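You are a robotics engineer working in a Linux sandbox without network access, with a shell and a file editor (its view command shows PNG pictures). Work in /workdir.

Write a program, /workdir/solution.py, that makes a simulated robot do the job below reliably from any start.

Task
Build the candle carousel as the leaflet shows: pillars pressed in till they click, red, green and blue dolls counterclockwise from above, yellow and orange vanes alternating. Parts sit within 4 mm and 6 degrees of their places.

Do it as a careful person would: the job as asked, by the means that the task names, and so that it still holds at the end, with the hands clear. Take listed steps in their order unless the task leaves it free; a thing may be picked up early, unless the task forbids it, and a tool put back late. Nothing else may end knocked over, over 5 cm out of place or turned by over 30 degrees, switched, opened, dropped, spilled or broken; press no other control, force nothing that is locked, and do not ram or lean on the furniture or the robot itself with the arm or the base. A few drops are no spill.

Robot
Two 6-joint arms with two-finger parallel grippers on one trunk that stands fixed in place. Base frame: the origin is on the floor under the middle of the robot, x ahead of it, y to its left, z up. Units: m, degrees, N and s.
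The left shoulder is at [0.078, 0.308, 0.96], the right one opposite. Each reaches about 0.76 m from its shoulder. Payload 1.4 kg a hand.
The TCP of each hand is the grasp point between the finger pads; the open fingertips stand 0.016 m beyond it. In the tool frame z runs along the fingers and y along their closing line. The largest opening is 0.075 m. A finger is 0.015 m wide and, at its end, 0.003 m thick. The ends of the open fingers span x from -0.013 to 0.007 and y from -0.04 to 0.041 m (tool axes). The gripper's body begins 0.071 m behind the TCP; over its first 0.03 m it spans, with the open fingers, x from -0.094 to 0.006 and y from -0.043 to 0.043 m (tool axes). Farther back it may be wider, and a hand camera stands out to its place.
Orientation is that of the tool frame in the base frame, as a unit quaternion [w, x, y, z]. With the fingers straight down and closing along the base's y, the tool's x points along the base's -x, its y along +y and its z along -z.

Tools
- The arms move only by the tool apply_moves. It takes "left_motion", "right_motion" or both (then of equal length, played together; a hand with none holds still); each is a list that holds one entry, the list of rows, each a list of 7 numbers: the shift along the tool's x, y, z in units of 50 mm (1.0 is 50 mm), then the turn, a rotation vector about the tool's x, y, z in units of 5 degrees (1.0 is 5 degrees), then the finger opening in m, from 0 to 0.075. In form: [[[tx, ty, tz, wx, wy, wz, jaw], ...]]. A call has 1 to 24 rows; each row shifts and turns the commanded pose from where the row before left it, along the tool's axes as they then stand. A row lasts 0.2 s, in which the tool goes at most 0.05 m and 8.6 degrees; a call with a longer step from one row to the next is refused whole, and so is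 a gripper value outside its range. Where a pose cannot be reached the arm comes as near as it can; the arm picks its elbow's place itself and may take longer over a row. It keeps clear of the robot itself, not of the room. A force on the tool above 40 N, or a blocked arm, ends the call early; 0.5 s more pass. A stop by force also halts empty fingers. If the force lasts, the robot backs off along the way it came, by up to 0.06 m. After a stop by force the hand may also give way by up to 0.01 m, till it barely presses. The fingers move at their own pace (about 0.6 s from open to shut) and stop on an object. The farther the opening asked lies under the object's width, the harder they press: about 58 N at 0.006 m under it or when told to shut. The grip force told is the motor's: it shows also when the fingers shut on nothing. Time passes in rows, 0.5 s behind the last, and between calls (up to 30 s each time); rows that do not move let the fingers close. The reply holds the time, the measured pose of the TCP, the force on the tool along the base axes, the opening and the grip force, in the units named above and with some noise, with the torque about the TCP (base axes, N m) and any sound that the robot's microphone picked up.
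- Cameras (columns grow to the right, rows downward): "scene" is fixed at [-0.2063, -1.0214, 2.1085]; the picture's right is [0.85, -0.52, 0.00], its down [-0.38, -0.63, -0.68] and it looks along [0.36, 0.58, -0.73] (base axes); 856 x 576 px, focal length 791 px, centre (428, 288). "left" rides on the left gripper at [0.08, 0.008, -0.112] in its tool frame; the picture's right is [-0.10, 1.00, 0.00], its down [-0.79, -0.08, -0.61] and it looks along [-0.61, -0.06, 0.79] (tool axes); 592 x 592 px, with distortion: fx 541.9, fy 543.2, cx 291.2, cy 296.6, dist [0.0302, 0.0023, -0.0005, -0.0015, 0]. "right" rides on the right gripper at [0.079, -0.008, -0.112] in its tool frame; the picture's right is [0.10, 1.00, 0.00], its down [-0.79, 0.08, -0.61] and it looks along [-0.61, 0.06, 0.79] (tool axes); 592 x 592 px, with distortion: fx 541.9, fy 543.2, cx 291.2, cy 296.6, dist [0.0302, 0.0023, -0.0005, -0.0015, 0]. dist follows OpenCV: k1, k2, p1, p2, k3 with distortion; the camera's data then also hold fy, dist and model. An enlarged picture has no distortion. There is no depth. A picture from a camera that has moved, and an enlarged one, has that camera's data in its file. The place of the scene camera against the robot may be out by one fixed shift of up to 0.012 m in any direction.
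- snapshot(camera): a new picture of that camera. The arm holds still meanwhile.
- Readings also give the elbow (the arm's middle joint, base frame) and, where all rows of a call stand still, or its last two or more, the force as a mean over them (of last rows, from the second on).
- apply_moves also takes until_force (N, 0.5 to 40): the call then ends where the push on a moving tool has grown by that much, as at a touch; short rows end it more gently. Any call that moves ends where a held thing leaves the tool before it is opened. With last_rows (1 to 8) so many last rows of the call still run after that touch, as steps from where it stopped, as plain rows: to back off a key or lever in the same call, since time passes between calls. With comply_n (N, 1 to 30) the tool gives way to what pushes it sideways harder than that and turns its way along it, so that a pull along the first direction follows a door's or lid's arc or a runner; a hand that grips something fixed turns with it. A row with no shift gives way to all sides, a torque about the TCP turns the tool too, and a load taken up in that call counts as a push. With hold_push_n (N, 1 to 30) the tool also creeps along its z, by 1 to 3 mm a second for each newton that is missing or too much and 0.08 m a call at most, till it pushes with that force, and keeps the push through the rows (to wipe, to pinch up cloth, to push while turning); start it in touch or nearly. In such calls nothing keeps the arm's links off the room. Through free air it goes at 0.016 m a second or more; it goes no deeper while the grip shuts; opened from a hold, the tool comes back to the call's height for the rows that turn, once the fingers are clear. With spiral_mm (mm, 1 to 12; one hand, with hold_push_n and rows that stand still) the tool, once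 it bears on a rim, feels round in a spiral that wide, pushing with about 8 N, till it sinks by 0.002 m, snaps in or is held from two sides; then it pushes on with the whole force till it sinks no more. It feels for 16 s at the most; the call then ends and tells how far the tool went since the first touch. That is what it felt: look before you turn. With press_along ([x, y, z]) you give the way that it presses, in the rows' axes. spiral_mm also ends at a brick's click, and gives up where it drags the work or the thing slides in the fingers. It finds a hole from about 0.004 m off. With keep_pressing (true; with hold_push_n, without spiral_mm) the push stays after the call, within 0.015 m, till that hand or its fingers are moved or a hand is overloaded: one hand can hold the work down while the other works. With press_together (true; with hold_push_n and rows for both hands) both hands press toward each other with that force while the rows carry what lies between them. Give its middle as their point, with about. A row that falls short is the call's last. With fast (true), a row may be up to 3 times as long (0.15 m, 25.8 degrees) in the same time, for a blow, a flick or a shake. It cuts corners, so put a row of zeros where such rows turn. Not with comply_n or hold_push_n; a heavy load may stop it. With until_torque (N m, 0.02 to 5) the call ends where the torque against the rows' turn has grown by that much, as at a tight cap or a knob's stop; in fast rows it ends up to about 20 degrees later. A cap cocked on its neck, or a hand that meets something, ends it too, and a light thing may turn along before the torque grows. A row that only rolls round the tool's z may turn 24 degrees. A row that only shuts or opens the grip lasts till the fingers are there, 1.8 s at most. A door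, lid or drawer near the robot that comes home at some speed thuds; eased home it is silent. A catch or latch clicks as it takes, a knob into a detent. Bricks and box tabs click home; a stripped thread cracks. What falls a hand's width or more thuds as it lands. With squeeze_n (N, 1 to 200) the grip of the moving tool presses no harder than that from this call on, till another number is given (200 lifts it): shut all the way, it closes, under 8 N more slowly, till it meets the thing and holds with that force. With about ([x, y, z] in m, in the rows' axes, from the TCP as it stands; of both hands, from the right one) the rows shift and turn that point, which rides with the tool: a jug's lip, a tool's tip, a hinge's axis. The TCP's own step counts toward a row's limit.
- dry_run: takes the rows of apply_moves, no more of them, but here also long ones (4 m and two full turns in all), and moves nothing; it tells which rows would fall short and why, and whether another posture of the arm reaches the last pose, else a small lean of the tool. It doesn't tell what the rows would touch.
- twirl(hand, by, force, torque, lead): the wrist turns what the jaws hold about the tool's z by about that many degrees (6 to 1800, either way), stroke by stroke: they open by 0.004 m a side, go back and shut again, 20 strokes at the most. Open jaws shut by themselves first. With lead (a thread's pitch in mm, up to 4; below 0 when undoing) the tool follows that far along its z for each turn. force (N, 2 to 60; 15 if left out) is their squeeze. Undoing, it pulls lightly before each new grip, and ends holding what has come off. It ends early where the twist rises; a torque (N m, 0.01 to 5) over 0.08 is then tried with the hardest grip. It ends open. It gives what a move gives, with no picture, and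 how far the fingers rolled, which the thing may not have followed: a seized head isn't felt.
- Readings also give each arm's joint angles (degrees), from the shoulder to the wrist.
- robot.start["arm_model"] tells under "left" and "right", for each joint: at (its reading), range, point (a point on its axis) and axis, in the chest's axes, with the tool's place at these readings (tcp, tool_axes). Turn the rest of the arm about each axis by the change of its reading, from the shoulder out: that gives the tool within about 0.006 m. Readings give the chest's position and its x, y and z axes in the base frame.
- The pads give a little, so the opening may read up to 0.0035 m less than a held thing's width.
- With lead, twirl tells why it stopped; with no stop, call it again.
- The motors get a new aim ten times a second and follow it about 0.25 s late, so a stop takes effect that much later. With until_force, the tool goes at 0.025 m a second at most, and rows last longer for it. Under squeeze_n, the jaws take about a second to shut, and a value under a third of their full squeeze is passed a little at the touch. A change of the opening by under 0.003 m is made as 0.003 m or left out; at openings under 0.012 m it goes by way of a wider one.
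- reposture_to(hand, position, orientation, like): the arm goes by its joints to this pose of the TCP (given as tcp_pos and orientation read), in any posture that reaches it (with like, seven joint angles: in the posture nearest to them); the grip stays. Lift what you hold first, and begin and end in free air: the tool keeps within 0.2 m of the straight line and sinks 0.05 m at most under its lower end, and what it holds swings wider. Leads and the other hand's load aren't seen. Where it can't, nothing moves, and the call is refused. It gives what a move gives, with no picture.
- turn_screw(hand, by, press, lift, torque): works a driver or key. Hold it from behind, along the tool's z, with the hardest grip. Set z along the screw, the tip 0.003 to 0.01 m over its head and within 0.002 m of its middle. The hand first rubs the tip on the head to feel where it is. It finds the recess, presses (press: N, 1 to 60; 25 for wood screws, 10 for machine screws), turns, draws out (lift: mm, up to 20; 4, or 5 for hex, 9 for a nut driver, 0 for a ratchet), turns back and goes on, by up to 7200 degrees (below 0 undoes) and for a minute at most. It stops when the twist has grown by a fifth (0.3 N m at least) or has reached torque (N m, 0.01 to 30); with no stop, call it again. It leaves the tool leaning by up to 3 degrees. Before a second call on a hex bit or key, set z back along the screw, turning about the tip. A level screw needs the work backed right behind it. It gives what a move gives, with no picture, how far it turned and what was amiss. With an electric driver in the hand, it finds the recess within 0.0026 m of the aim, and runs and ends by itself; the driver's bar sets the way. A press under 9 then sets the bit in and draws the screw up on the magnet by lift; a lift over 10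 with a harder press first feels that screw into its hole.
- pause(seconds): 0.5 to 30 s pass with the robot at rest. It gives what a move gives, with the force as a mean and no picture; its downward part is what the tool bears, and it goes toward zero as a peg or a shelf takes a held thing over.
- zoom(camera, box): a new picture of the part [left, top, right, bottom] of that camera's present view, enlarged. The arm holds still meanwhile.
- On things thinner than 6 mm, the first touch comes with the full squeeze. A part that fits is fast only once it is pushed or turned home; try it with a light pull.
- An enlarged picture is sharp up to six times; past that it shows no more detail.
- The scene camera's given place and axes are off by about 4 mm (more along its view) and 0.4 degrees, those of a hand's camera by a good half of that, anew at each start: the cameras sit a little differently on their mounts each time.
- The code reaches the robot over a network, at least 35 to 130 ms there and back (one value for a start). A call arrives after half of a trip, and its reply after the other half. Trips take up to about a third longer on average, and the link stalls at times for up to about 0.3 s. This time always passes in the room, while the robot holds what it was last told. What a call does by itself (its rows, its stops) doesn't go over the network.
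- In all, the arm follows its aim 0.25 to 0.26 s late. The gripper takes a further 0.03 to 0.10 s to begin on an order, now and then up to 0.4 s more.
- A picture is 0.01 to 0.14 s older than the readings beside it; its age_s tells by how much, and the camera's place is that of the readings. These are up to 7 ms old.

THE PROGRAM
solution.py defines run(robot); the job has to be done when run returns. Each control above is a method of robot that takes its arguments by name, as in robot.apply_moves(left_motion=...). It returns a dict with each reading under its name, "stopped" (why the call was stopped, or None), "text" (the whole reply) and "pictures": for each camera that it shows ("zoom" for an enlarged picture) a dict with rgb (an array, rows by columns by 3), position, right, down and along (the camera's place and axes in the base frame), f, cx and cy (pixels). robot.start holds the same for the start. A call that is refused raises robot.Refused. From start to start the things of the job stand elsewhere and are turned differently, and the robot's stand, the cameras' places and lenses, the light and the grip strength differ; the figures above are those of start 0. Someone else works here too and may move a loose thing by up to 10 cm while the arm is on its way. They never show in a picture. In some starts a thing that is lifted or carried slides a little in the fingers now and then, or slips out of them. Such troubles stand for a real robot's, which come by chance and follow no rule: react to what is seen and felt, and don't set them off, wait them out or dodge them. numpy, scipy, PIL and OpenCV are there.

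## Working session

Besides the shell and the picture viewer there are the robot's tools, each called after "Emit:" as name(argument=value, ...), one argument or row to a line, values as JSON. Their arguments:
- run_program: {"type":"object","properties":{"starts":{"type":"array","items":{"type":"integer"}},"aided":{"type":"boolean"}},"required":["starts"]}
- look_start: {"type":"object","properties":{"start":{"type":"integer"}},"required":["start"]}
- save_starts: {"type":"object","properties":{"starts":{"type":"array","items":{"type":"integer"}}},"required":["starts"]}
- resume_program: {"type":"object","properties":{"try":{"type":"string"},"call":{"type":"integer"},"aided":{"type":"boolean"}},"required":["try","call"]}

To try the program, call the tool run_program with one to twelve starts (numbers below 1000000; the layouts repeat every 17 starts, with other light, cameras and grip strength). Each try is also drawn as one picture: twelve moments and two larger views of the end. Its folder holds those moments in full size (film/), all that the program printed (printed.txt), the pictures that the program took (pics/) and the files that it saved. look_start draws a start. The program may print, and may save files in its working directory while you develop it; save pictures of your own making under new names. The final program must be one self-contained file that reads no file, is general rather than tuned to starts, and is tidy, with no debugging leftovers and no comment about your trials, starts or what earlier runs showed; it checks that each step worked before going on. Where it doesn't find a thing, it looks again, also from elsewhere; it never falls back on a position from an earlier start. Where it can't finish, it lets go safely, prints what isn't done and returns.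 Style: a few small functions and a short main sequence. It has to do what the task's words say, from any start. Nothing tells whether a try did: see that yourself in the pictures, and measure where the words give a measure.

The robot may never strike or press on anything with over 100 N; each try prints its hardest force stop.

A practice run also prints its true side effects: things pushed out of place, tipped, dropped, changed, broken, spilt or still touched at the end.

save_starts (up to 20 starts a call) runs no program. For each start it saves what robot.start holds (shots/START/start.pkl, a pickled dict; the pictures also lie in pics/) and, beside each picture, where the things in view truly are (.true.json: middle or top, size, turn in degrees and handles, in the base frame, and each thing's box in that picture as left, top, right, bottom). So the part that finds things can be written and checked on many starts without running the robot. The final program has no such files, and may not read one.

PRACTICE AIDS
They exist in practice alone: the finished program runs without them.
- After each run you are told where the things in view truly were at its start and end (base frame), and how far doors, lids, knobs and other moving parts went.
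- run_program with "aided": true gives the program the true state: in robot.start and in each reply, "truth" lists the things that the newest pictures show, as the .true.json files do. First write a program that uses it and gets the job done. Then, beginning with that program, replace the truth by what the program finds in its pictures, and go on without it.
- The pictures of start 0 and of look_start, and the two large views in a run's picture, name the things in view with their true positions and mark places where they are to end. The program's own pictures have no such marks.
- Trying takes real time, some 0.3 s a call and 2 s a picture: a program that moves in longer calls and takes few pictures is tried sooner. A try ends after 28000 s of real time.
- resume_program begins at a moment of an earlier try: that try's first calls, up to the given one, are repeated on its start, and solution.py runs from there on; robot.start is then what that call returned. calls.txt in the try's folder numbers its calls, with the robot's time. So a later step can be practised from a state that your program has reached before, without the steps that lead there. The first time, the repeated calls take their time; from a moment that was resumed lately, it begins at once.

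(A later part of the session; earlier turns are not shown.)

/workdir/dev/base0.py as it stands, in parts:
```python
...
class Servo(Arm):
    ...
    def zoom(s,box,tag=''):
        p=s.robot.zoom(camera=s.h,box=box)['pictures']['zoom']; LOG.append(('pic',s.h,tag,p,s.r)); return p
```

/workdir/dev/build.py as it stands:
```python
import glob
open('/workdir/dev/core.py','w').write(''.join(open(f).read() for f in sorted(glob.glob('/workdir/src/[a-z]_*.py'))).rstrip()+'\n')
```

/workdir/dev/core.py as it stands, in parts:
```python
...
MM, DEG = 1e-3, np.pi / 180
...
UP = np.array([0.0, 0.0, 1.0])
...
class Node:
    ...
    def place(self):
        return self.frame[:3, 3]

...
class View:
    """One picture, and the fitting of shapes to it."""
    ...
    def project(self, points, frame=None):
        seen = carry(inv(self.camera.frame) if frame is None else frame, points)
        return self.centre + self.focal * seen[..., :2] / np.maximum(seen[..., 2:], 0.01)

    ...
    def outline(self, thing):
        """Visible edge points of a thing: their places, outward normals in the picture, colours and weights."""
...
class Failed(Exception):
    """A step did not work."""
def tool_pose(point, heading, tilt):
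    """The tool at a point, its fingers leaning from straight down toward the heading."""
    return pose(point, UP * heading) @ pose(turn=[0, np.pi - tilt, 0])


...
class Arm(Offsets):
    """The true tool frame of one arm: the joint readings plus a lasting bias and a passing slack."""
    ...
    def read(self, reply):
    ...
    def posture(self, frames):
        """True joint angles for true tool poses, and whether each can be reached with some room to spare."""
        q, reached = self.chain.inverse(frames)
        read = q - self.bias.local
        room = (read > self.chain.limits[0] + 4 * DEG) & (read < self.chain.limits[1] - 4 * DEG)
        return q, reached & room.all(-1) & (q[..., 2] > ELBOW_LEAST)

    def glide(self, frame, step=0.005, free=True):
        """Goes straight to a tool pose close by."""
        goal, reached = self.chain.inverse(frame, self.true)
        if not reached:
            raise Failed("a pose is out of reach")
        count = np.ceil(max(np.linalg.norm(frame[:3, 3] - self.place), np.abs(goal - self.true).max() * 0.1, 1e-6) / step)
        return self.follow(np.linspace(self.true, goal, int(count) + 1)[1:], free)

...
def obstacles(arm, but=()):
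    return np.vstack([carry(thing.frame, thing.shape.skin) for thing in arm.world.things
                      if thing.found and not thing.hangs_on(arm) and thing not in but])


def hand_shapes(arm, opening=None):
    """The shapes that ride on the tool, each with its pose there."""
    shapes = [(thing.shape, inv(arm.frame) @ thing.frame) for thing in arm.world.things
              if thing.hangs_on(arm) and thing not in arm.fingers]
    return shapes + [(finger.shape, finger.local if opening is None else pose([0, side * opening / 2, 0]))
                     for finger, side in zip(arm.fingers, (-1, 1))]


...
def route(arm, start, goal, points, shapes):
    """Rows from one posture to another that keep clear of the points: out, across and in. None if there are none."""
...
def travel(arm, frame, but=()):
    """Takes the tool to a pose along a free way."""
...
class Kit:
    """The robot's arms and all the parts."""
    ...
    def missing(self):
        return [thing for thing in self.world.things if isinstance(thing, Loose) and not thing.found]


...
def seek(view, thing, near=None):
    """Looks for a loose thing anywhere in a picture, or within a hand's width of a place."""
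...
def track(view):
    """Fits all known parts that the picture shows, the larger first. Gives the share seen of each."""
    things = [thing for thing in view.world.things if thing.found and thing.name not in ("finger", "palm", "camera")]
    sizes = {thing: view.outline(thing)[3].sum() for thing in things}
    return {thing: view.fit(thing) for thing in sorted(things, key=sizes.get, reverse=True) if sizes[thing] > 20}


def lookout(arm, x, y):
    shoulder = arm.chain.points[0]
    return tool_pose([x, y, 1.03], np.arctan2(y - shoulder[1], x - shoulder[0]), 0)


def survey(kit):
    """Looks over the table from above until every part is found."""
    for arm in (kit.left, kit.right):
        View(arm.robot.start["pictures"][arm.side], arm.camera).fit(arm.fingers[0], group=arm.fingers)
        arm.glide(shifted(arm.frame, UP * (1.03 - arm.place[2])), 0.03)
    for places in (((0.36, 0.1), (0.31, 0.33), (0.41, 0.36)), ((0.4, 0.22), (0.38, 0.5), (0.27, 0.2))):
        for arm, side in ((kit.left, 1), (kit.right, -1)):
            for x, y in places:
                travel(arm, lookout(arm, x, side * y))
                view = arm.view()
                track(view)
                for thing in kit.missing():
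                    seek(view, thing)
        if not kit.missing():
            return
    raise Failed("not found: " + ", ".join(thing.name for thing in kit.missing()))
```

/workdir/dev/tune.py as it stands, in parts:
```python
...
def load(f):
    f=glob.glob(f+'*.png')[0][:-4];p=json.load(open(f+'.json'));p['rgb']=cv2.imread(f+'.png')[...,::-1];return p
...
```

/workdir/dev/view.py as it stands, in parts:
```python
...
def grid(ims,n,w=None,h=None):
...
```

View /workdir/start0/pics/000_scene.png

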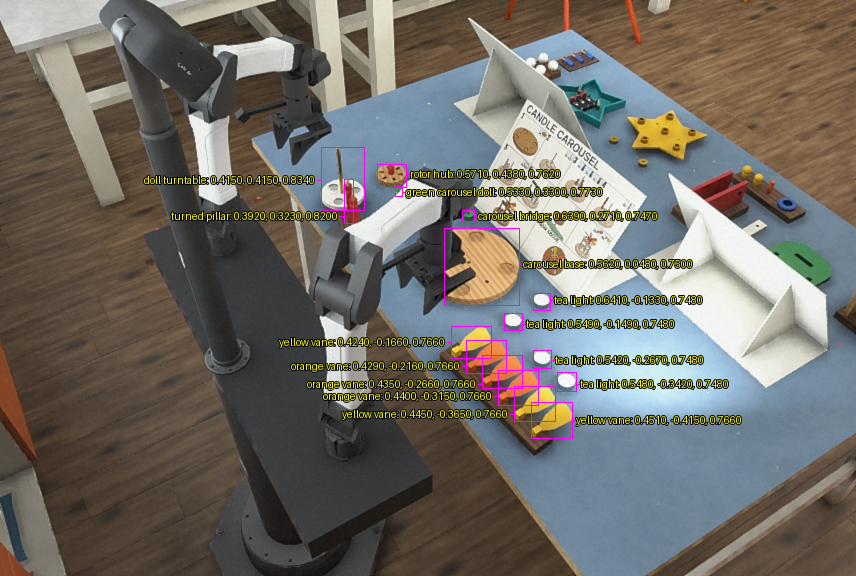

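```bash
cd /workdir; cat dev/tune.py dev/view.py; ls runs runs/010* | head -60; ls shots/0 shots/0/pics; cat shots/0/pics/*scene*.true.json | head -c 5000
```

```text
import core,glob,json,pickle,kin
from core import *
from view import grid
from scipy.spatial import cKDTree
from scipy.optimize import least_squares
np.set_printoptions(precision=2,suppress=True,linewidth=200)
def load(f):
    f=glob.glob(f+'*.png')[0][:-4];p=json.load(open(f+'.json'));p['rgb']=cv2.imread(f+'.png')[...,::-1];return p
def camT(p):
    U,_,V=np.linalg.svd(np.c_[p['right'],p['down'],p['along']]);return kin.frame(U@V,p['position'])
def draw(v,things,s=2,crop=True,im=None):
    im=cv2.resize((v.rgb[...,::-1].astype(np.float32)*255).astype(np.uint8),None,fx=s,fy=s,interpolation=cv2.INTER_CUBIC);U=[]
    for t in things:
        X,n,c,w=v.outline(t);u=(v.project(X)+.5)*s-.5;U.append(u)
        for a,b in zip(u,w): cv2.circle(im,(int(a[0]*8),int(a[1]*8)),6,(255,255,0) if b==1 else (255,0,255),-1,cv2.LINE_AA,3)
    U=np.vstack(U)
    if crop and len(U):
        a=np.maximum(U.min(0)-25,0).astype(int);b=(U.max(0)+25).astype(int);im=im[a[1]:b[1],a[0]:b[0]]
    return im
st13=pickle.load(open('../shots/13/start.pkl','rb'))
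DQ={'left':np.radians([-1.3,1,-1.9,3,-1.8,-1.35]),'right':np.radians([-.45,-.75,.8,1.08,.2,.75])}
def hand13(run,i,h):
    p=load(f'../runs/{run}_start13/pics/{i:03d}');ch=kin.Chain(st13,h);M=inv(kin.pose(st13,h))@camT(st13['pictures'][h])
    q,ok=ch.ik(camT(p)@inv(M),np.radians([0,40,80,20,90,0]),100);return p,ch.fk(q+DQ[h])@M
def setup(p,C,shape,T,sp):
    w=World();cam=Node(w,None,C);t=Thing(w,'t',shape,None,T,sp);t.found=True;t.T0=T;t.anchor=0;v=View(p,cam);s=v.fit(t,0);return v,t,s
def tune(fn,x0,items,sig=2.,rounds=3,out='/tmp/v/a.png',n=3,w=520):
    """items: (view,thing,pose sigma)"""
    x=np.array(x0,float);x0=x.copy()
    for rd in range(rounds):
        E=[]
        for v,t,_ in items:
            t.shape=fn(x);X,nr,c,wt=v.outline(t);u=v.project(X);o,s=v.snap(u,nr,c,[5,3,2,2,2][rd]);k=s>2.5;E.append(((u+nr*o[:,None])[k],wt[k]*s[k]**2/(s[k]**2+16),nr[k]))
        L=[t.local for _,t,_ in items];m=len(x);off=[np.r_[(inv(t.T0)@t.local)[:3,3]*1e3,rotvec((inv(t.T0)@t.local)[:3,:3])*100]*t.anchor for _,t,_ in items]
        def res(z,only=None,sh=None):
            sh=sh or fn(z[:m]);R=[]
            for i,((v,t,ps),(e,wt,n0)) in enumerate(zip(items,E)):
                if only is not None and only!=i: R.append(base[i]);continue
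                d=z[m+6*i:m+6*i+6];F=L[i]@pose(d[:3]*MM,d[3:]*.01);te=inv(v.camera.frame)@F;si=inv(te)[:3,3]-sh.points
                a,b=(si*sh.first).sum(1)>0,(si*sh.second).sum(1)>0;k=np.where(sh.drawn,a,(a!=b)|(sh.sharp&a&b))
                u=v.project(sh.points[k],te);tg=unit(v.project(sh.points[k]+sh.steps[k],te)-u);nn=tg[:,::-1]*[1,-1]
                _,j=cKDTree(np.c_[u,8*nn[:,0]**2,11*nn[:,0]*nn[:,1]]).query(np.c_[e,8*n0[:,0]**2,11*n0[:,0]*n0[:,1]])
                R.append(np.r_[((e-u[j])*nn[j]).sum(1)*np.sign((nn[j]*n0).sum(1))*wt,(d+off[i])/np.array(ps)*.3])
            return R
        z=np.r_[x,np.zeros(6*len(items))]
        for it in range(4):
            sh=fn(z[:m]);base=res(z,sh=sh);r=np.concatenate(base);Jm=[]
            for k in range(len(z)):
                z2=z.copy();z2[k]+=.02;Jm.append(np.clip((np.concatenate(res(z2) if k<m else res(z2,(k-m)//6,sh))-r)/.02,-15,15))
            Jm=np.array(Jm).T;W=np.concatenate([np.r_[1/(1+(b[:-6]/.5)**2),np.ones(6)] for b in base]);Pn=np.r_[np.ones(m)*(.5/np.array(sig))**2,np.full(6*len(items),1e-3)]
            z-=np.linalg.solve(Jm.T*W@Jm+np.diag(Pn+.02),Jm.T*W@r+Pn*np.r_[z[:m]-x0,z[m:]])
        x=z[:m]
        for i,(v,t,_) in enumerate(items): d=z[m+6*i:m+6*i+6];t.local=L[i]@pose(d[:3]*MM,d[3:]*.01)
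    print('x',x.round(2).tolist(),'\nsd',np.sqrt(np.diag(np.linalg.inv(Jm.T*W@Jm+np.diag(Pn)))[:m])*.5,'\nres',np.array([np.median(abs(b)) for b in base]))
    for v,t,_ in items: t.shape=fn(x)
    cv2.imwrite(out,grid([draw(v,[t],3) for v,t,_ in items],n,w,w));return x
def truth(s):
    return json.load(open(f'../shots/{s%17}/pics/000_scene.true.json'))['things']
def zooms():
    for f in sorted(glob.glob('../runs/009_*/pics/*zoom.png')+glob.glob('../runs/003_*/pics/*zoom.png')+glob.glob('../runs/005_*/pics/*zoom.png')):
        p=load(f[:-4])
        if p['rgb'].shape[1]>600: yield int(f.split('start')[1].split('/')[0]),p
def sceneitems(name,shape,z,yawsd,least=.6,off=(0,0),maxn=10,dyaw=0):
    out=[]
    for s,p in zooms():
        for t in truth(s):
            if name in t['name']:
                T=spot(t['centre'][0]*1e3,t['centre'][1]*1e3,z,t['yaw']+dyaw)@spot(*off,0);C=camT(p);c=carry(inv(C),T[:3,3]);u=c[:2]/c[2]*p['f']+[p['cx'],p['cy']]
                if not(30<u[0]<826 and 30<u[1]<546): continue
                v,th,sh=setup(p,C,shape,T,spread(10,.5,.3,yawsd))
                if sh and sh>least: out.append((sh*p['f']**.2,v,th))
    out.sort(key=lambda a:-a[0]);print(name,len(out),np.array([a[0]/a[1].focal**.2 for a in out]))
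    return [(v,t,[2,2,2,.3,.3,3]) for _,v,t in out[:maxn]]
def handitems(shape,T,sp,L,ps=[9]*3+[3]*3):
    out=[]
    for run,i,h in L:
        p,C=hand13(run,i,h);v,t,s=setup(p,C,shape,T,sp);print('  ',run,i,s and round(s,2),t.place*1000)
        if s: out.append((v,t,ps))
    return out
import cv2,numpy as np,glob,sys
def grid(ims,n,w=None,h=None):
    w=w or max(i.shape[1] for i in ims);h=h or max(i.shape[0] for i in ims)
    out=[]
    for i in ims:
        s=min(w/i.shape[1],h/i.shape[0]); j=cv2.resize(i,None,fx=s,fy=s,interpolation=cv2.INTER_AREA if s<1 else cv2.INTER_CUBIC) if s!=1 else i
        o=np.zeros((h,w,3),np.uint8);o[:j.shape[0],:j.shape[1]]=j[:h,:w];out.append(o)
    while len(out)%n: out.append(np.zeros_like(out[0]))
    return np.vstack([np.hstack(out[i:i+n]) for i in range(0,len(out),n)])
runs:
002_start1
003_start16
004_start16
005_start13
006_start13
007_start13
008_start13
009_start0
009_start1
009_start10
009_start11
009_start12
009_start14
009_start15
009_start3
010_start1
010_start13
010_start20
010_start44

runs/010_start1:
calls.txt
film
film.png
log.pkl
pics
printed.txt
solution.py

runs/010_start13:
calls.txt
film
film.png
log.pkl
pics
printed.txt
solution.py

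runs/010_start20:
calls.txt
film
film.png
log.pkl
pics
printed.txt
solution.py

runs/010_start44:
calls.txt
film
film.png
log.pkl
pics
printed.txt
solution.py
shots/0:
pics
start.pkl

shots/0/pics:
000_left.json
000_left.png
000_left.true.json
000_right.json
000_right.png
000_right.true.json
000_scene.json
000_scene.png
000_scene.true.json
{"time_s": 0.0, "things": [{"name": "carousel base", "centre": [0.562, 0.048, 0.75], "size": [0.233, 0.233, 0.02], "yaw": -90.0, "tilt": 0, "foot_top_z": [0.74, 0.76], "box": [444, 228, 519, 305]}, {"name": "doll turntable", "centre": [0.415, 0.415, 0.834], "size": [0.108, 0.108, 0.173], "yaw": -104.0, "tilt": 0, "foot_top_z": [0.747, 0.92], "handles": [[0.415, 0.415, 0.861]], "box": [321, 147, 364, 210]}, {"name": "green carousel doll", "centre": [0.533, 0.33, 0.773], "size": [0.026, 0.026, 0.066], "yaw": -68.0, "tilt": 0, "foot_top_z": [0.74, 0.806], "box": [395, 186, 402, 196]}, {"name": "carousel bridge", "centre": [0.639, 0.271, 0.747], "size": [0.18, 0.026, 0.015], "yaw": -74.0, "tilt": 0, "foot_top_z": [0.74, 0.755], "box": [462, 210, 474, 221]}, {"name": "rotor hub", "centre": [0.571, 0.438, 0.762], "size": [0.075, 0.075, 0.044], "yaw": -102.0, "tilt": 0, "foot_top_z": [0.74, 0.784], "handles": [[0.571, 0.438, 0.77]], "box": [377, 164, 406, 187]}, {"name": "yellow vane", "centre": [0.424, -0.166, 0.766], "size": [0.096, 0.038, 0.039], "yaw": 6.0, "tilt": 2, "foot_top_z": [0.745, 0.787], "box": [451, 326, 491, 358]}, {"name": "orange vane", "centre": [0.429, -0.216, 0.766], "size": [0.096, 0.038, 0.039], "yaw": 6.0, "tilt": 2, "foot_top_z": [0.745, 0.787], "box": [466, 340, 506, 373]}, {"name": "yellow vane", "centre": [0.445, -0.365, 0.766], "size": [0.096, 0.038, 0.039], "yaw": 6.0, "tilt": 2, "foot_top_z": [0.745, 0.787], "box":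 [514, 386, 555, 421]}, {"name": "orange vane", "centre": [0.435, -0.266, 0.766], "size": [0.096, 0.038, 0.039], "yaw": 6.0, "tilt": 2, "foot_top_z": [0.745, 0.787], "box": [482, 355, 522, 388]}, {"name": "yellow vane", "centre": [0.451, -0.415, 0.766], "size": [0.096, 0.038, 0.039], "yaw": 6.0, "tilt": 2, "foot_top_z": [0.745, 0.787], "box": [531, 402, 572, 438]}, {"name": "orange vane", "centre": [0.44, -0.315, 0.766], "size": [0.096, 0.038, 0.039], "yaw": 6.0, "tilt": 2, "foot_top_z": [0.745, 0.787], "box": [498, 370, 538, 405]}, {"name": "tea light", "centre": [0.641, -0.133, 0.748], "size": [0.038, 0.038, 0.016], "yaw": -90.0, "tilt": 0, "foot_top_z": [0.74, 0.756], "box": [533, 293, 550, 310]}, {"name": "tea light", "centre": [0.549, -0.149, 0.748], "size": [0.038, 0.038, 0.016], "yaw": -71.0, "tilt": 0, "foot_top_z": [0.74, 0.756], "box": [504, 313, 522, 330]}, {"name": "tea light", "centre": [0.542, -0.267, 0.748], "size": [0.038, 0.038, 0.016], "yaw": -124.0, "tilt": 0, "foot_top_z": [0.74, 0.756], "box": [533, 350, 551, 368]}, {"name": "tea light", "centre": [0.548, -0.342, 0.748], "size": [0.038, 0.038, 0.016], "yaw": -125.0, "tilt": 0, "foot_top_z": [0.74, 0.756], "box": [557, 372, 576, 391]}, {"name": "turned pillar", "centre": [0.392, 0.323, 0.82], "size": [0.018, 0.018, 0.144], "yaw": -104.0, "tilt": 0, "foot_top_z": [0.748, 0.892], "box": [344, 179, 353, 223]}]}
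```

```bash
cd /workdir; ls /tmp/v | head -80; ls runs/003_start16/pics runs/009_start0/pics | head -60; cat runs/010_start13/calls.txt | cut -c1-200 | head -70
```

```text
a.png
b.png
c.png
d.png
x.png
runs/003_start16/pics:
000_left.json
000_left.png
000_right.json
000_right.png
000_scene.json
000_scene.png
001_zoom.json
001_zoom.png
002_zoom.json
002_zoom.png
003_zoom.json
003_zoom.png
004_zoom.json
004_zoom.png
005_zoom.json
005_zoom.png
006_zoom.json
006_zoom.png
007_zoom.json
007_zoom.png
008_zoom.json
008_zoom.png
009_zoom.json
009_zoom.png
010_zoom.json
010_zoom.png
011_zoom.json
011_zoom.png

runs/009_start0/pics:
000_left.json
000_left.png
000_right.json
000_right.png
000_scene.json
000_scene.png
003_scene.json
003_scene.png
004_zoom.json
004_zoom.png
005_zoom.json
005_zoom.png
006_zoom.json
006_zoom.png
1 2.0 s apply_moves
2 5.2 s apply_moves
3 8.6 s apply_moves
4 12.6 s apply_moves
5 14.6 s apply_moves
6 14.7 s snapshot
7 14.8 s zoom
8 17.6 s apply_moves
9 19.9 s apply_moves
10 23.5 s apply_moves
11 23.6 s snapshot
12 23.7 s zoom
13 23.8 s snapshot
14 23.9 s zoom
15 27.2 s apply_moves
16 28.6 s apply_moves
17 30.6 s apply_moves
18 31.6 s apply_moves
19 31.6 s snapshot
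20 34.0 s apply_moves
21 34.9 s apply_moves
22 36.0 s apply_moves
23 36.1 s snapshot
24 37.7 s apply_moves
25 39.5 s apply_moves
26 39.6 s snapshot
27 41.6 s apply_moves
28 41.6 s snapshot
29 44.0 s apply_moves
30 47.6 s apply_moves
31 48.6 s apply_moves
32 52.6 s apply_moves
33 53.6 s apply_moves
34 53.6 s snapshot
35 53.7 s zoom
36 56.5 s apply_moves
37 57.5 s apply_moves
38 58.5 s apply_moves
39 58.7 s snapshot
40 58.8 s zoom
41 61.4 s apply_moves
42 64.2 s apply_moves
43 67.4 s apply_moves
44 70.2 s apply_moves
45 71.1 s apply_moves
46 72.3 s apply_moves
47 75.3 s apply_moves
48 77.9 s apply_moves
49 80.7 s apply_moves
50 82.3 s apply_moves
51 84.3 s apply_moves
52 85.3 s apply_moves
53 85.3 s snapshot
54 87.5 s apply_moves
55 88.5 s apply_moves
56 88.6 s snapshot
57 91.0 s apply_moves
58 93.0 s apply_moves
59 93.0 s snapshot
60 95.4 s apply_moves
61 95.6 s snapshot
62 97.8 s apply_moves
63 101.6 s apply_moves
64 102.8 s apply_moves
65 106.0 s apply_moves
66 106.9 s apply_moves
67 107.0 s snapshot
68 107.1 s zoom
69 109.7 s apply_moves
70 110.7 s apply_moves
```

```bash
cd /workdir/dev; python3 -c "
from view import *
ims=[cv2.imread(f) for f in sorted(glob.glob('../runs/003_start16/pics/*zoom.png'))]
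cv2.imwrite('/tmp/v/a.png',grid(ims,4,400,270))
ims=[cv2.imread(f) for f in sorted(glob.glob('../runs/002_start1/pics/*zoom.png'))]
print(len(ims))
if ims: cv2.imwrite('/tmp/v/b.png',grid(ims,3,530,400))
"; ls ../pics
```

```text
0
a.png
b.png
```

View /tmp/v/a.png

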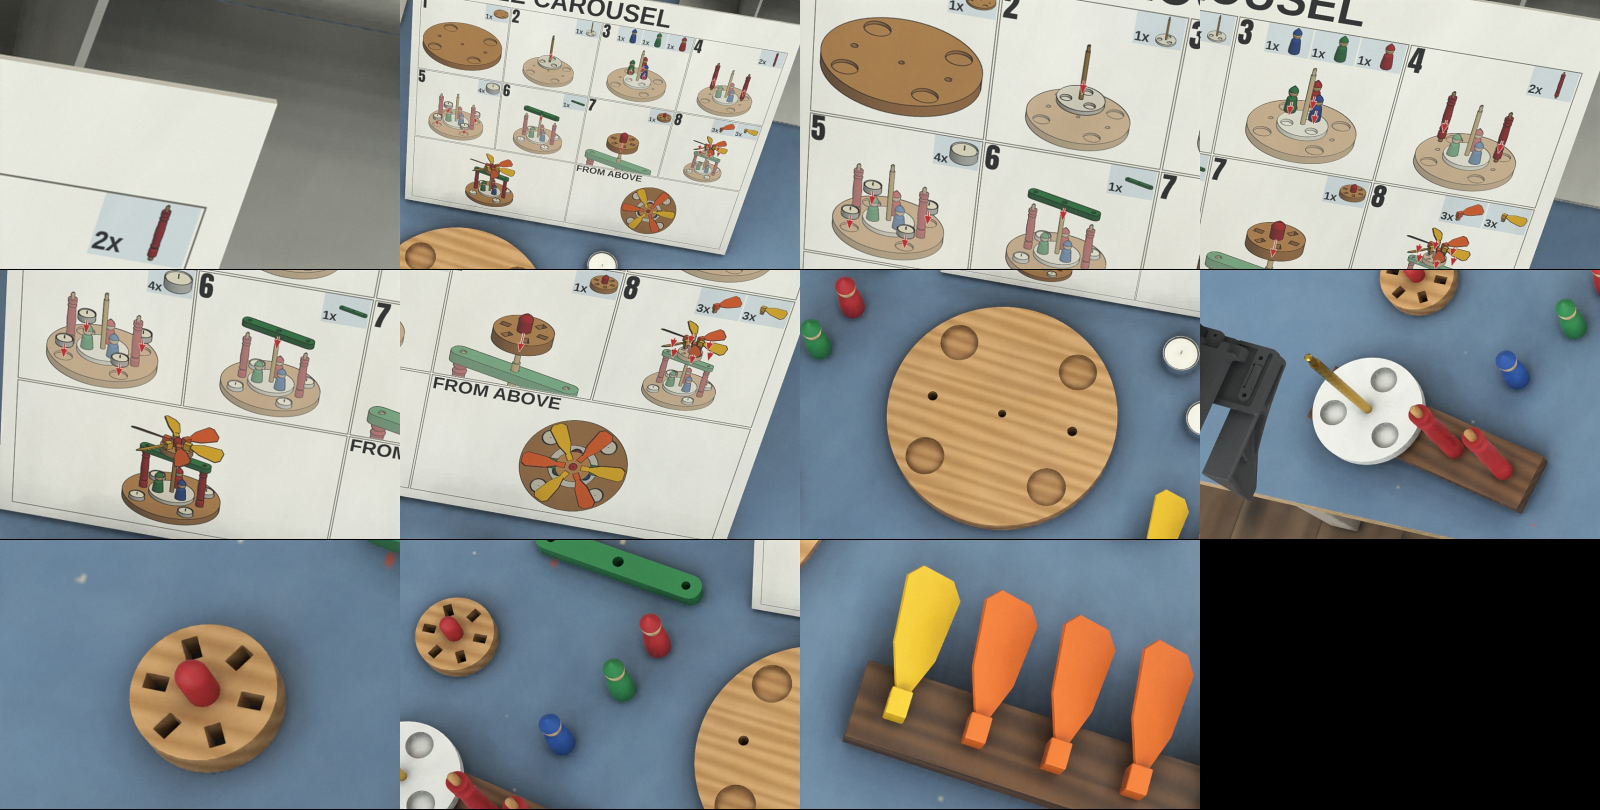

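```bash
cd /workdir/dev; cat > plan0.py <<'E'
from core import *
import pickle,time
class R: start=pickle.load(open('../shots/13/start.pkl','rb'))
k=Kit(R);a=k.left
print(np.degrees(a.chain.limits),a.chain.points[0])
th=np.arange(-20,70,2)
print('z\\x',*['%8.2f'%x for x in np.arange(.24,.72,.04)])
for z in (.76,.8,.85,.9,.93,.96,.98,1.0,1.03):
    o=[]
    for x in np.arange(.24,.72,.04):
        q,ok=a.posture(np.array([tool_pose([x,.308,z],0,t*DEG) for t in th]))
        o.append('%3d..%-3d'%(th[ok].min(),th[ok].max()) if ok.any() else '    -   ')
    print('%.2f'%z,*o)
for s in range(17):
    st=pickle.load(open(f'../shots/{s}/start.pkl','rb'));print(s,st['left_tcp_pos'],st['right_tcp_pos'],st['chest position'])
E
python3 plan0.py
```

```text
[[-148.  -88.    2.  -88.    2. -118.]
 [ 173.  118.  175.   88.  178.  118.]] [0.06   0.2999 0.9191]
z\x     0.24     0.28     0.32     0.36     0.40     0.44     0.48     0.52     0.56     0.60     0.64     0.68
0.76 -20..24  -20..34  -20..44  -20..56  -20..60  -20..64  -14..68   -6..68    4..68   14..68   24..68   32..68 
0.80 -20..30  -20..38  -20..46  -20..56  -20..66  -20..68  -12..68   -4..68    6..68   14..68   24..68   34..68 
0.85 -20..42  -20..46  -20..52  -20..60  -20..68  -16..68   -8..68   -2..68    8..68   18..68   26..68   36..68 
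0.90 -20..58  -20..58  -20..62  -20..66  -14..68  -10..68   -4..68    4..68   12..68   20..68   30..68   38..68 
0.93 -20..60  -20..66  -20..68  -14..68  -10..68   -4..68    0..68    6..68   14..68   24..68   32..68   42..68 
0.96 -18..64  -16..68  -12..68   -8..68   -4..68    0..68    4..68   10..68   18..68   26..68   36..68   44..68 
0.98 -10..66  -10..68   -8..68   -4..68   -2..68    2..68    8..68   14..68   20..68   30..68   38..68   46..68 
1.00  -4..68   -4..68   -2..68    0..68    2..68    6..68   10..68   16..68   24..68   32..68   40..68   48..68 
1.03   6..68    4..68    4..68    6..68    8..68   12..68   16..68   20..68   28..68   36..68   44..68   52..68 
0 [0.2853, 0.4231, 0.956] [0.2871, -0.1707, 1.008] [-0.0001, -0.0001, 0.9599]
1 [0.2832, 0.4299, 0.9833] [0.2959, -0.1534, 0.982] [0.0002, 0.0, 0.9602]
2 [0.2784, 0.4278, 0.9554] [0.2799, -0.1828, 1.0245] [-0.0001, -0.0001, 0.9601]
3 [0.2837, 0.4295, 0.9556] [0.3158, -0.2361, 0.958] [0.0, 0.0001, 0.9601]
4 [0.2874, 0.4243, 1.0042] [0.3336, -0.2136, 0.9582] [0.0002, 0.0, 0.9599]
5 [0.3155, 0.1092, 0.9854] [0.3506, -0.2577, 0.958] [-0.0, -0.0, 0.9601]
6 [0.289, 0.4255, 0.9938] [0.3409, -0.1969, 0.9583] [-0.0, 0.0, 0.9601]
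7 [0.2794, 0.4364, 1.0088] [0.2884, -0.1728, 1.0235] [0.0001, -0.0003, 0.9602]
8 [0.284, 0.4259, 0.9548] [0.3177, -0.2377, 1.0123] [0.0001, -0.0, 0.9601]
9 [0.2835, 0.4258, 0.991] [0.3293, -0.2175, 1.0022] [0.0002, -0.0002, 0.9599]
10 [0.2752, 0.4355, 1.0059] [0.288, -0.1681, 1.0221] [-0.0, -0.0001, 0.9599]
11 [0.279, 0.4289, 0.9546] [0.3359, -0.207, 0.958] [-0.0001, 0.0001, 0.9599]
12 [0.284, 0.4286, 0.9554] [0.2365, -0.4896, 1.0076] [-0.0, -0.0002, 0.9601]
13 [0.2873, 0.4198, 0.9576] [0.2309, -0.4967, 0.9993] [-0.0, -0.0001, 0.96]
14 [0.2818, 0.4326, 1.011] [0.3537, -0.1739, 0.9587] [0.0, 0.0001, 0.9599]
15 [0.2821, 0.4282, 0.9571] [0.3476, -0.186, 0.9582] [-0.0001, -0.0001, 0.9599]
16 [0.2859, 0.4302, 1.0089] [0.2384, -0.4908, 0.9944] [-0.0, 0.0, 0.9601]
```

```bash
cd /workdir; python3 - <<'E'
import re
p='src/e_kit.py';s=open(p).read()
s=s[:s.index('def lookout')]+'''def lookout(arm, x, y):
    """A tool pose high over this place, looking outward from the shoulder and as steeply down as the arm allows."""
    shoulder = arm.chain.points[0]
    frames = np.array([tool_pose([x, y, 1.01], np.arctan2(y - shoulder[1], x - shoulder[0]), tilt * DEG) for tilt in range(4, 50, 2)])
    return frames[arm.posture(frames)[1].argmax()]


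def survey(kit):
    """Looks over the table from above until every part is found."""
    for arm in (kit.left, kit.right):
        View(arm.robot.start["pictures"][arm.side], arm.camera).fit(arm.fingers[0], group=arm.fingers)
        arm.glide(lookout(arm, *arm.place[:2]), 0.03)
    for places in (((0.38, 0.12), (0.43, 0.32), (0.27, 0.36)), ((0.42, 0.2), (0.4, 0.48), (0.25, 0.22))):
        for arm, side in ((kit.left, 1), (kit.right, -1)):
            for x, y in places:
                travel(arm, lookout(arm, x, side * y))
                view = arm.view()
                track(view)
                for thing in kit.missing():
                    seek(view, thing)
        if not kit.missing():
            return
    raise Failed("not found: " + ", ".join(thing.name for thing in kit.missing()))


'''
open(p,'w').write(s)
E
cat > dev/harness.py <<'E'
"""dev only: logging, checkpoints"""
import sys,os,pickle,glob,time,json,traceback,functools
os.environ['OPENBLAS_NUM_THREADS']='1'
import numpy as np,cv2
cv2.setNumThreads(1)
import core
from core import *
np.set_printoptions(precision=1,suppress=True,linewidth=200)
S=type('S',(),dict(calls=0,t=0.,truth={},pics=0,f=None,kit=None,depth=0,rec=[],t0=time.time(),view=None))
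def log(*a):
    if S.f is None: S.f=open('log.txt','a',buffering=1)
    print('%4d %6.1f '%(S.calls,S.t)+' '*S.depth+' '.join(str(x) for x in a),file=S.f)
core.log=log
class Proxy:
    def __init__(s,r): s.r,s.start,s.Refused=r,r.start,r.Refused
    def __getattr__(s,n):
        def call(**k):
            flush()
            r=getattr(s.r,n)(**k);S.calls+=1;S.t=r.get('time',S.t);S.last=r
            if r.get('pictures'): S.pics+=1
            if r.get('truth'): S.truth=r['truth']
            if r.get('stopped'): log('STOPPED',r['stopped'])
            snd=[l for l in r.get('text','').split('\n') if 'sound' in l.lower() or 'heard' in l.lower()]
            if snd: log('SOUND',snd)
            with open('rec.pkl','ab') as f: pickle.dump((S.calls,n,k,{a:b for a,b in r.items() if a!='pictures'}),f)
            return r
        return call
def things():
    t=S.truth
    return t['things'] if isinstance(t,dict) and 'things' in t else t
def overlay(v,s=1.5):
    im=cv2.resize((v.rgb[...,::-1]*255).astype(np.uint8),None,fx=s,fy=s,interpolation=cv2.INTER_CUBIC)
    for t in v.world.things:
        if t.found and t.name not in('palm','camera'):
            X,n,c,w=v.outline(t)
            for a,b in zip(((v.project(X)+.5)*s-.5)[::2],w[::2]): cv2.circle(im,(int(a[0]*8),int(a[1]*8)),6,(255,255,0) if b==1 else (255,0,255),-1,cv2.LINE_AA,3)
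    return im
def flush():
    if S.view is not None:
        v,n=S.view;S.view=None
        if v.fits: log('  fits',' '.join(v.fits))
        if S.draw:
            os.makedirs('ov',exist_ok=True);im=overlay(v);cv2.putText(im,str(n),(8,30),0,1,(255,255,255),2);cv2.imwrite('ov/%04d.jpg'%n,im,[1,88])
S.draw=True
_view=Arm.view
def view(s):
    v=_view(s);v.fits=[];S.view=(v,S.calls)
    os.makedirs('st',exist_ok=True);dump(S.kit,'st/%04d.pkl'%S.calls,small=True)
    return v
Arm.view=view
_fit=View.fit
def fit(s,t,least=.5,*a,**k):
    p=t.place.copy();r=_fit(s,t,least,*a,**k)
    if hasattr(s,'fits') and least>.3 : s.fits.append('%s:%s'%(t.name.replace(' ','')[:6],'-' if r is None else '%.2f'%r))
    return r
View.fit=fit
class P(pickle.Pickler):
    def persistent_id(s,o):
        if isinstance(o,Proxy): return 'robot'
        if isinstance(o,Shape): return 'shape'+str([t.shape for t in s.kit.world.things].index(o))
class U(pickle.Unpickler):
    def persistent_load(s,i): return s.robot if i=='robot' else s.fresh.world.things[int(i[5:])].shape
def dump(kit,f,small=False):
    with open(f,'wb') as h: p=P(h);p.kit=kit;p.dump(kit)
def undump(f,robot=None,fresh=None):
    class R: start=pickle.load(open(glob.glob(os.path.dirname(f)+'/start.pkl')[0] if os.path.exists(os.path.dirname(f)+'/start.pkl') else os.path.dirname(f)+'/../start.pkl','rb'))
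    u=U(open(f,'rb'));u.robot=robot;u.fresh=fresh or Kit(R);return u.load()
def key(r): return json.dumps([round(r['time'],1)]+[np.round(r[h+'_tcp_pos'],4).tolist() for h in('left','right')])
def checkpoint(kit,k):
    flush();S.proxy.pause(seconds=.5)
    f=os.path.abspath('ck_%02d.pkl'%k);dump(kit,f)
    with open('/workdir/dev/ck.txt','a') as h: h.write(json.dumps([key(S.last),f,k,S.calls])+'\n')
    log('CHECKPOINT',k,'real %.0f cpu %.0f pics %d'%(time.time()-S.t0,time.process_time(),S.pics))
def trace(name,post=None):
    fn=getattr(core,name)
    @functools.wraps(fn)
    def w(*a,**k):
        log(name,*[x.name if isinstance(x,Thing) else x.side for x in a if isinstance(x,(Thing,Arm))]);S.depth+=1
        try: r=fn(*a,**k)
        except Failed as e: log('FAILED',e);raise
        finally: S.depth-=1
        if post: log(' ->',post(r,*a,**k))
        return r
    setattr(core,name,w)
def run(robot,steps,stop=99):
    S.proxy=robot=Proxy(robot);first=0
    if robot.start['time']>0:
        r=robot.start;v=lambda k:np.hstack(json.loads(k))
        c=sorted(((np.abs(v(a[0])-v(key(r)))*np.r_[.002,np.ones(6)]).max(),-i,a) for i,a in enumerate(map(json.loads,open('/workdir/dev/ck.txt'))))[0]
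        assert c[0]<.003,c
        _,f,first,S.calls=c[2];kit=undump(f,robot);S.t=r['time']
        os.system('cp %s/start.pkl .'%os.path.dirname(f));log('RESUMED',f)
    else:
        pickle.dump(robot.start,open('start.pkl','wb'));kit=Kit(robot)
    S.kit=kit
    try:
        for k,step in list(enumerate(steps(kit)))[first:stop]:
            step();checkpoint(kit,k+1)
        print('ok t=%.0f'%S.t)
    except Failed as e: print('FAILED step',k,e);log('GAVE UP',e)
    except Exception: log(traceback.format_exc());print(traceback.format_exc()[-300:])
    flush();dump(kit,'end.pkl')
E
cat > solution.py <<'E'
import sys
sys.path.insert(0,'/workdir/dev')
import harness,core
def run(robot):
    harness.run(robot,lambda kit:[lambda:core.survey(kit)])
E
cd dev; python3 build.py; cat > plan0.py <<'E'
from core import *
import pickle,time
class R: start=pickle.load(open('../shots/13/start.pkl','rb'))
k=Kit(R)
for a,s in ((k.left,1),(k.right,-1)):
    for x,y in ((0.38, 0.12), (0.43, 0.32), (0.27, 0.36),(0.42, 0.2), (0.4, 0.48), (0.25, 0.22)):
        q,ok=a.posture(lookout(a,x,s*y));t=time.time();r=route(a,a.true,q,obstacles(a),hand_shapes(a));print(np.degrees(q).round(),ok,r and len(r),round(time.time()-t,2))
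E
python3 plan0.py; python3 -c "
import pickle
L=pickle.load(open('../runs/010_start13/log.pkl','rb'));print(type(L),str(L[-1])[:1500])"
```

```text
[29. 27. 63. 84. 90. -0.] True 10 0.02
[-3. 26. 65. 81. 90. -0.] True 6 0.02
[-16.  -5. 102.  79.  90.  -0.] True 3 0.02
[16. 27. 64. 82. 90. -0.] True 8 0.02
[-28.  30.  59.  83.  90.  -0.] True 6 0.02
[ 23.  -8. 105.  79.  90.  -0.] True 6 0.02
[29. 27. 63. 84. 90.  0.] True 12 0.02
[-3. 26. 65. 81. 90.  0.] True 8 0.02
[-16.  -5. 102.  79.  90.   0.] True 6 0.02
[16. 27. 64. 82. 90.  0.] True 11 0.02
[-28.  30.  59.  83.  90.   0.] True 6 0.02
[ 23.  -8. 105.  79.  90.   0.] True 9 0.02
<class 'list'> ('move', 'right', [array([[-0.1377541 , -0.96704774,  0.21410856,  0.4059395 ],
       [-0.60744461,  0.25322874,  0.75291849, -0.07994309],
       [-0.78232656, -0.02634148, -0.62231123,  0.97529644],
       [ 0.        ,  0.        ,  0.        ,  1.        ]]), array([[-0.22959096, -0.94094075,  0.24883428,  0.39629174],
       [-0.61820267,  0.3384504 ,  0.70942003, -0.09954488],
       [-0.75174028,  0.00904642, -0.65939724,  0.97576229],
       [ 0.        ,  0.        ,  0.        ,  1.        ]]), array([[-0.29292481, -0.90694359,  0.30273483,  0.39380242],
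       [-0.61219535,  0.42111609,  0.66923695, -0.11638475],
       [-0.73444667,  0.01070325, -0.678582  ,  0.98023328],
       [ 0.        ,  0.        ,  0.        ,  1.        ]]), array([[-0.35520469, -0.8657473 ,  0.35257799,  0.3912952 ],
       [-0.6002418 ,  0.50038142,  0.62396171, -0.13322094],
       [-0.71661664,  0.01000208, -0.69739555,  0.98470054],
       [ 0.        ,  0.        ,  0.        ,  1.        ]]), array([[-0.41590803, -0.8177161 ,  0.39794583,  0.38877326],
       [-0.58245007,  0.57557987,  0.57398583, -0.1500509 ],
       [-0.69840706,  0.00694174, -0.71566709,  0.98916511],
       [ 0.        ,  0.        ,  0.        ,  1.        ]]), array([[-0.47452489, -0.76327194,  0.43845419,  0.38623831],
       [-0.55897645,  0.6460755 ,  0.51974202, -0.16687289],
       [-0.67997901,  0.00154496, -0.73322995,  0.99362694],
       [ 0.        ,  0.        ,  0.        ,  1.        ]]), array
```

Emit:
run_program(
  starts=[0,2,5,16],
  aided=true,
)

```text
start 0: the program ran to its end; ended at 94 s after 26 calls; force stops 0; side effects: none; picture: runs/011_start0/film.png
truly, at the start (base frame, m): carousel base middle [0.562, 0.048, 0.75], turned -90.0 degrees; doll turntable middle [0.415, 0.415, 0.834], turned -104.0 degrees; green carousel doll middle [0.533, 0.33, 0.773], turned -68.0 degrees; carousel bridge middle [0.639, 0.271, 0.747], turned -74.0 degrees; rotor hub middle [0.571, 0.438, 0.762], turned -102.0 degrees; yellow vane middle [0.424, -0.166, 0.766], turned 6.0 degrees; orange vane middle [0.429, -0.216, 0.766], turned 6.0 degrees; yellow vane middle [0.445, -0.365, 0.766], turned 6.0 degrees; orange vane middle [0.435, -0.266, 0.766], turned 6.0 degrees; yellow vane middle [0.451, -0.415, 0.766],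 turned 6.0 degrees; orange vane middle [0.44, -0.315, 0.766], turned 6.0 degrees; tea light middle [0.641, -0.133, 0.748], turned -90.0 degrees; tea light middle [0.549, -0.149, 0.748], turned -71.0 degrees; tea light middle [0.542, -0.267, 0.748], turned -124.0 degrees; tea light middle [0.548, -0.342, 0.748], turned -125.0 degrees; turned pillar middle [0.392, 0.323, 0.82], turned -104.0 degrees
truly, at the end (base frame, m): carousel base middle [0.562, 0.048, 0.75], turned -90.0 degrees; doll turntable middle [0.415, 0.415, 0.834], turned -104.0 degrees; red carousel doll middle [0.542, 0.214, 0.773], turned -90.0 degrees; green carousel doll middle [0.533, 0.33, 0.773], turned -68.0 degrees; blue carousel doll middle [0.498, 0.236, 0.773], turned -82.0 degrees; carousel bridge middle [0.639, 0.271, 0.747], turned -74.0 degrees; rotor hub middle [0.571, 0.438, 0.762], turned -102.0 degrees; yellow vane middle [0.424, -0.166, 0.766], turned 6.0 degrees; orange vane middle [0.429, -0.216, 0.766], turned 6.0 degrees; yellow vane middle [0.445, -0.365, 0.766], turned 6.0 degrees; orange vane middle [0.435, -0.266, 0.766], turned 6.0 degrees; yellow vane middle [0.451, -0.415, 0.766], turned 6.0 degrees; orange vane middle [0.44, -0.315, 0.766], turned 6.0 degrees; tea light middle [0.641, -0.133, 0.748], turned -90.0 degrees; tea light middle [0.549, -0.149, 0.748], turned -71.0 degrees; tea light middle [0.542, -0.267, 0.748], turned -124.0 degrees
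FAILED step 0 not found: holder

start 2: the program ran to its end; ended at 78 s after 26 calls; force stops 0; side effects: none; picture: runs/011_start2/film.png
truly, at the start (base frame, m): carousel base middle [0.551, 0.04, 0.75], turned -86.0 degrees; doll turntable middle [0.423, 0.415, 0.834], turned -78.0 degrees; green carousel doll middle [0.402, 0.204, 0.773], turned -92.0 degrees; blue carousel doll middle [0.529, 0.198, 0.773], turned -98.0 degrees; carousel bridge middle [0.646, 0.302, 0.747], turned -87.0 degrees; rotor hub middle [0.549, 0.426, 0.762], turned -86.0 degrees; yellow vane middle [0.429, -0.135, 0.766], turned -5.0 degrees; orange vane middle [0.425, -0.184, 0.766], turned -5.0 degrees; yellow vane middle [0.413, -0.334, 0.766], turned -5.0 degrees; orange vane middle [0.421, -0.234, 0.766], turned -5.0 degrees; yellow vane middle [0.409, -0.384, 0.766], turned -5.0 degrees; orange vane middle [0.417, -0.284, 0.766], turned -5.0 degrees; tea light middle [0.594, -0.133, 0.748], turned -115.0 degrees; tea light middle [0.543, -0.217, 0.748], turned -101.0 degrees; tea light middle [0.655, -0.186, 0.748], turned -92.0 degrees; tea light middle [0.637, -0.291, 0.748], turned -98.0 degrees
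truly, at the end (base frame, m): carousel base middle [0.551, 0.04, 0.75], turned -86.0 degrees; doll turntable middle [0.423, 0.415, 0.834], turned -78.0 degrees; red carousel doll middle [0.587, 0.203, 0.773], turned -62.0 degrees; green carousel doll middle [0.402, 0.204, 0.773], turned -92.0 degrees; blue carousel doll middle [0.529, 0.198, 0.773], turned -98.0 degrees; carousel bridge middle [0.646, 0.302, 0.747], turned -87.0 degrees; rotor hub middle [0.549, 0.426, 0.762], turned -86.0 degrees; yellow vane middle [0.429, -0.135, 0.766], turned -5.0 degrees; orange vane middle [0.425, -0.184, 0.766], turned -5.0 degrees; yellow vane middle [0.413, -0.334, 0.766], turned -5.0 degrees; orange vane middle [0.421, -0.234, 0.766], turned -5.0 degrees; yellow vane middle [0.409, -0.384, 0.766], turned -5.0 degrees; orange vane middle [0.417, -0.284, 0.766], turned -5.0 degrees; tea light middle [0.594, -0.133, 0.748], turned -115.0 degrees; tea light middle [0.543, -0.217, 0.748], turned -101.0 degrees; tea light middle [0.655, -0.186, 0.748], turned -92.0 degrees
FAILED step 0 not found: rack, tea light, tea light, tea light, tea light

start 5: the program ran to its end; ended at 69 s after 26 calls; force stops 0; side effects: none; picture: runs/011_start5/film.png
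truly, at the start (base frame, m): carousel base middle [0.565, 0.049, 0.75], turned -90.0 degrees; doll turntable middle [0.379, 0.343, 0.834], turned -86.0 degrees; red carousel doll middle [0.488, 0.215, 0.773], turned -108.0 degrees; green carousel doll middle [0.502, 0.317, 0.773], turned -114.0 degrees; blue carousel doll middle [0.523, 0.271, 0.773], turned -86.0 degrees; carousel bridge middle [0.587, 0.274, 0.747], turned -84.0 degrees; yellow vane middle [0.436, -0.124, 0.766], turned 6.0 degrees; orange vane middle [0.44, -0.174, 0.766], turned 6.0 degrees; yellow vane middle [0.455, -0.323, 0.766], turned 6.0 degrees; orange vane middle [0.445, -0.224, 0.766], turned 6.0 degrees; yellow vane middle [0.46, -0.373, 0.766], turned 6.0 degrees; orange vane middle [0.45, -0.273, 0.766], turned 6.0 degrees; tea light middle [0.638, -0.166, 0.748], turned -88.0 degrees; tea light middle [0.547, -0.125, 0.748], turned -116.0 degrees; tea light middle [0.598, -0.273, 0.748], turned -120.0 degrees; tea light middle [0.609, -0.358, 0.748], turned -73.0 degrees
truly, at the end (base frame, m): carousel base middle [0.565, 0.049, 0.75], turned -90.0 degrees; doll turntable middle [0.379, 0.343, 0.834], turned -86.0 degrees; red carousel doll middle [0.488, 0.215, 0.773], turned -108.0 degrees; green carousel doll middle [0.502, 0.317, 0.773], turned -114.0 degrees; blue carousel doll middle [0.523, 0.271, 0.773], turned -86.0 degrees; carousel bridge middle [0.587, 0.274, 0.747], turned -84.0 degrees; rotor hub middle [0.675, 0.436, 0.762], turned -121.0 degrees; yellow vane middle [0.436, -0.124, 0.766], turned 6.0 degrees; orange vane middle [0.44, -0.174, 0.766], turned 6.0 degrees; yellow vane middle [0.455, -0.323, 0.766], turned 6.0 degrees; orange vane middle [0.445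, -0.224, 0.766], turned 6.0 degrees; yellow vane middle [0.46, -0.373, 0.766], turned 6.0 degrees; orange vane middle [0.45, -0.273, 0.766], turned 6.0 degrees; tea light middle [0.638, -0.166, 0.748], turned -88.0 degrees; tea light middle [0.547, -0.125, 0.748], turned -116.0 degrees; tea light middle [0.598, -0.273, 0.748], turned -120.0 degrees
FAILED step 0 not found: blue doll, tea light, tea light, tea light, tea light

start 16: the program ran to its end; ended at 77 s after 26 calls; force stops 0; side effects: none; picture: runs/011_start16/film.png
truly, at the start (base frame, m): carousel base middle [0.531, 0.046, 0.75], turned -92.0 degrees; doll turntable middle [0.423, 0.423, 0.834], turned -101.0 degrees; red carousel doll middle [0.619, 0.231, 0.773], turned -93.0 degrees; green carousel doll middle [0.566, 0.253, 0.773], turned -81.0 degrees; blue carousel doll middle [0.499, 0.296, 0.773], turned -68.0 degrees; carousel bridge middle [0.693, 0.291, 0.747], turned -98.0 degrees; rotor hub middle [0.581, 0.427, 0.762], turned -89.0 degrees; yellow vane middle [0.435, -0.137, 0.766], turned -5.0 degrees; orange vane middle [0.43, -0.187, 0.766], turned -5.0 degrees; yellow vane middle [0.416, -0.336, 0.766], turned -5.0 degrees; orange vane middle [0.426, -0.237, 0.766], turned -5.0 degrees; yellow vane middle [0.412, -0.386, 0.766], turned -5.0 degrees; orange vane middle [0.421, -0.287, 0.766], turned -5.0 degrees; tea light middle [0.574, -0.157, 0.748], turned -101.0 degrees; tea light middle [0.639, -0.12, 0.748], turned -87.0 degrees; tea light middle [0.565, -0.262, 0.748], turned -83.0 degrees
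truly, at the end (base frame, m): carousel base middle [0.531, 0.046, 0.75], turned -92.0 degrees; doll turntable middle [0.423, 0.423, 0.834], turned -101.0 degrees; red carousel doll middle [0.619, 0.231, 0.773], turned -93.0 degrees; green carousel doll middle [0.566, 0.253, 0.773], turned -81.0 degrees; blue carousel doll middle [0.499, 0.296, 0.773], turned -68.0 degrees; carousel bridge middle [0.693, 0.291, 0.747], turned -98.0 degrees; rotor hub middle [0.581, 0.427, 0.762], turned -89.0 degrees; yellow vane middle [0.435, -0.137, 0.766], turned -5.0 degrees; orange vane middle [0.43, -0.187, 0.766], turned -5.0 degrees; yellow vane middle [0.416, -0.336, 0.766], turned -5.0 degrees; orange vane middle [0.426, -0.237, 0.766], turned -5.0 degrees; yellow vane middle [0.412, -0.386, 0.766], turned -5.0 degrees; orange vane middle [0.421, -0.287, 0.766], turned -5.0 degrees; tea light middle [0.574, -0.157, 0.748], turned -101.0 degrees; tea light middle [0.639, -0.12, 0.748], turned -87.0 degrees; tea light middle [0.565, -0.262, 0.748], turned -83.0 degrees
FAILED step 0 not found: holder
```

```bash
cd /workdir; df -h . | tail -1; tail -n 30 runs/011_start0/log.txt; tail -n 3 runs/011_*/log.txt
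```

```text
/dev/vda        252G  2.1G   80G   3% /
   6   18.6   fits base:0.89 bluedo:0.50 reddol:0.76
   8   27.6   fits hub:0.74 greend:0.73 bluedo:0.39 bridge:0.90 base:0.87 reddol:0.88
  10   36.3   fits base:0.91 bridge:0.94
  16   60.7   fits base:0.88 bridge:0.91 bluedo:0.48 greend:0.69 reddol:0.74
  18   67.7   fits hub:0.90 bridge:0.91
  20   75.3   fits base:0.86 greend:0.74 reddol:0.85 rack:0.83
  22   80.2   fits base:0.90 vane:0.87 vane:0.87 vane:0.82 vane:0.82
  24   87.2   fits vane:0.81 tealig:0.78 vane:0.77
  26   94.3 GAVE UP not found: holder
  26   94.3   fits rack:0.67 base:0.88 vane:0.64 vane:0.62 vane:0.72 vane:0.65 tealig:0.78 tealig:0.63 tealig:0.62
==> runs/011_start0/log.txt <==
  24   87.2   fits vane:0.81 tealig:0.78 vane:0.77
  26   94.3 GAVE UP not found: holder
  26   94.3   fits rack:0.67 base:0.88 vane:0.64 vane:0.62 vane:0.72 vane:0.65 tealig:0.78 tealig:0.63 tealig:0.62

==> runs/011_start16/log.txt <==
  24   70.6   fits vane:0.82
  26   77.3 GAVE UP not found: holder
  26   77.3   fits rack:0.68 base:0.89 vane:0.62 vane:0.69 vane:0.64 vane:0.78 vane:0.73 tealig:0.65 tealig:0.58

==> runs/011_start2/log.txt <==
  22   65.8   fits base:0.91
  26   78.0 GAVE UP not found: rack, tea light, tea light, tea light, tea light
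  26   78.0   fits base:0.90

==> runs/011_start5/log.txt <==
  24   64.6   fits vane:0.75 vane:0.82
  26   68.6 GAVE UP not found: blue doll, tea light, tea light, tea light, tea light
  26   68.6   fits rack:0.70 base:0.27 vane:0.12 vane:0.13 vane:0.09 vane:0.24 vane:0.11 holder:0.71
```

```bash
cd /workdir/dev; cat > ov.py <<'E'
# ov.py run [calls...] -> /tmp/v/a.png
from view import *
d=glob.glob('../runs/'+sys.argv[1])[0];F=sorted(glob.glob(d+'/ov/*.jpg'))
if len(sys.argv)>2:
    w=set()
    for a in sys.argv[2].split(','):
        a=a.split('-');w|=set(range(int(a[0]),int(a[-1])+1))
    F=[f for f in F if int(f[-8:-4]) in w]
n=int(sys.argv[3]) if len(sys.argv)>3 else 4
s=int(sys.argv[4]) if len(sys.argv)>4 else 1600//n
cv2.imwrite('/tmp/v/a.png',grid([cv2.imread(f) for f in F],n,s,s))
E
python3 ov.py 011_start0; cp /tmp/v/a.png /tmp/v/b.png; python3 ov.py 011_start5
```

```text
(no output)
```

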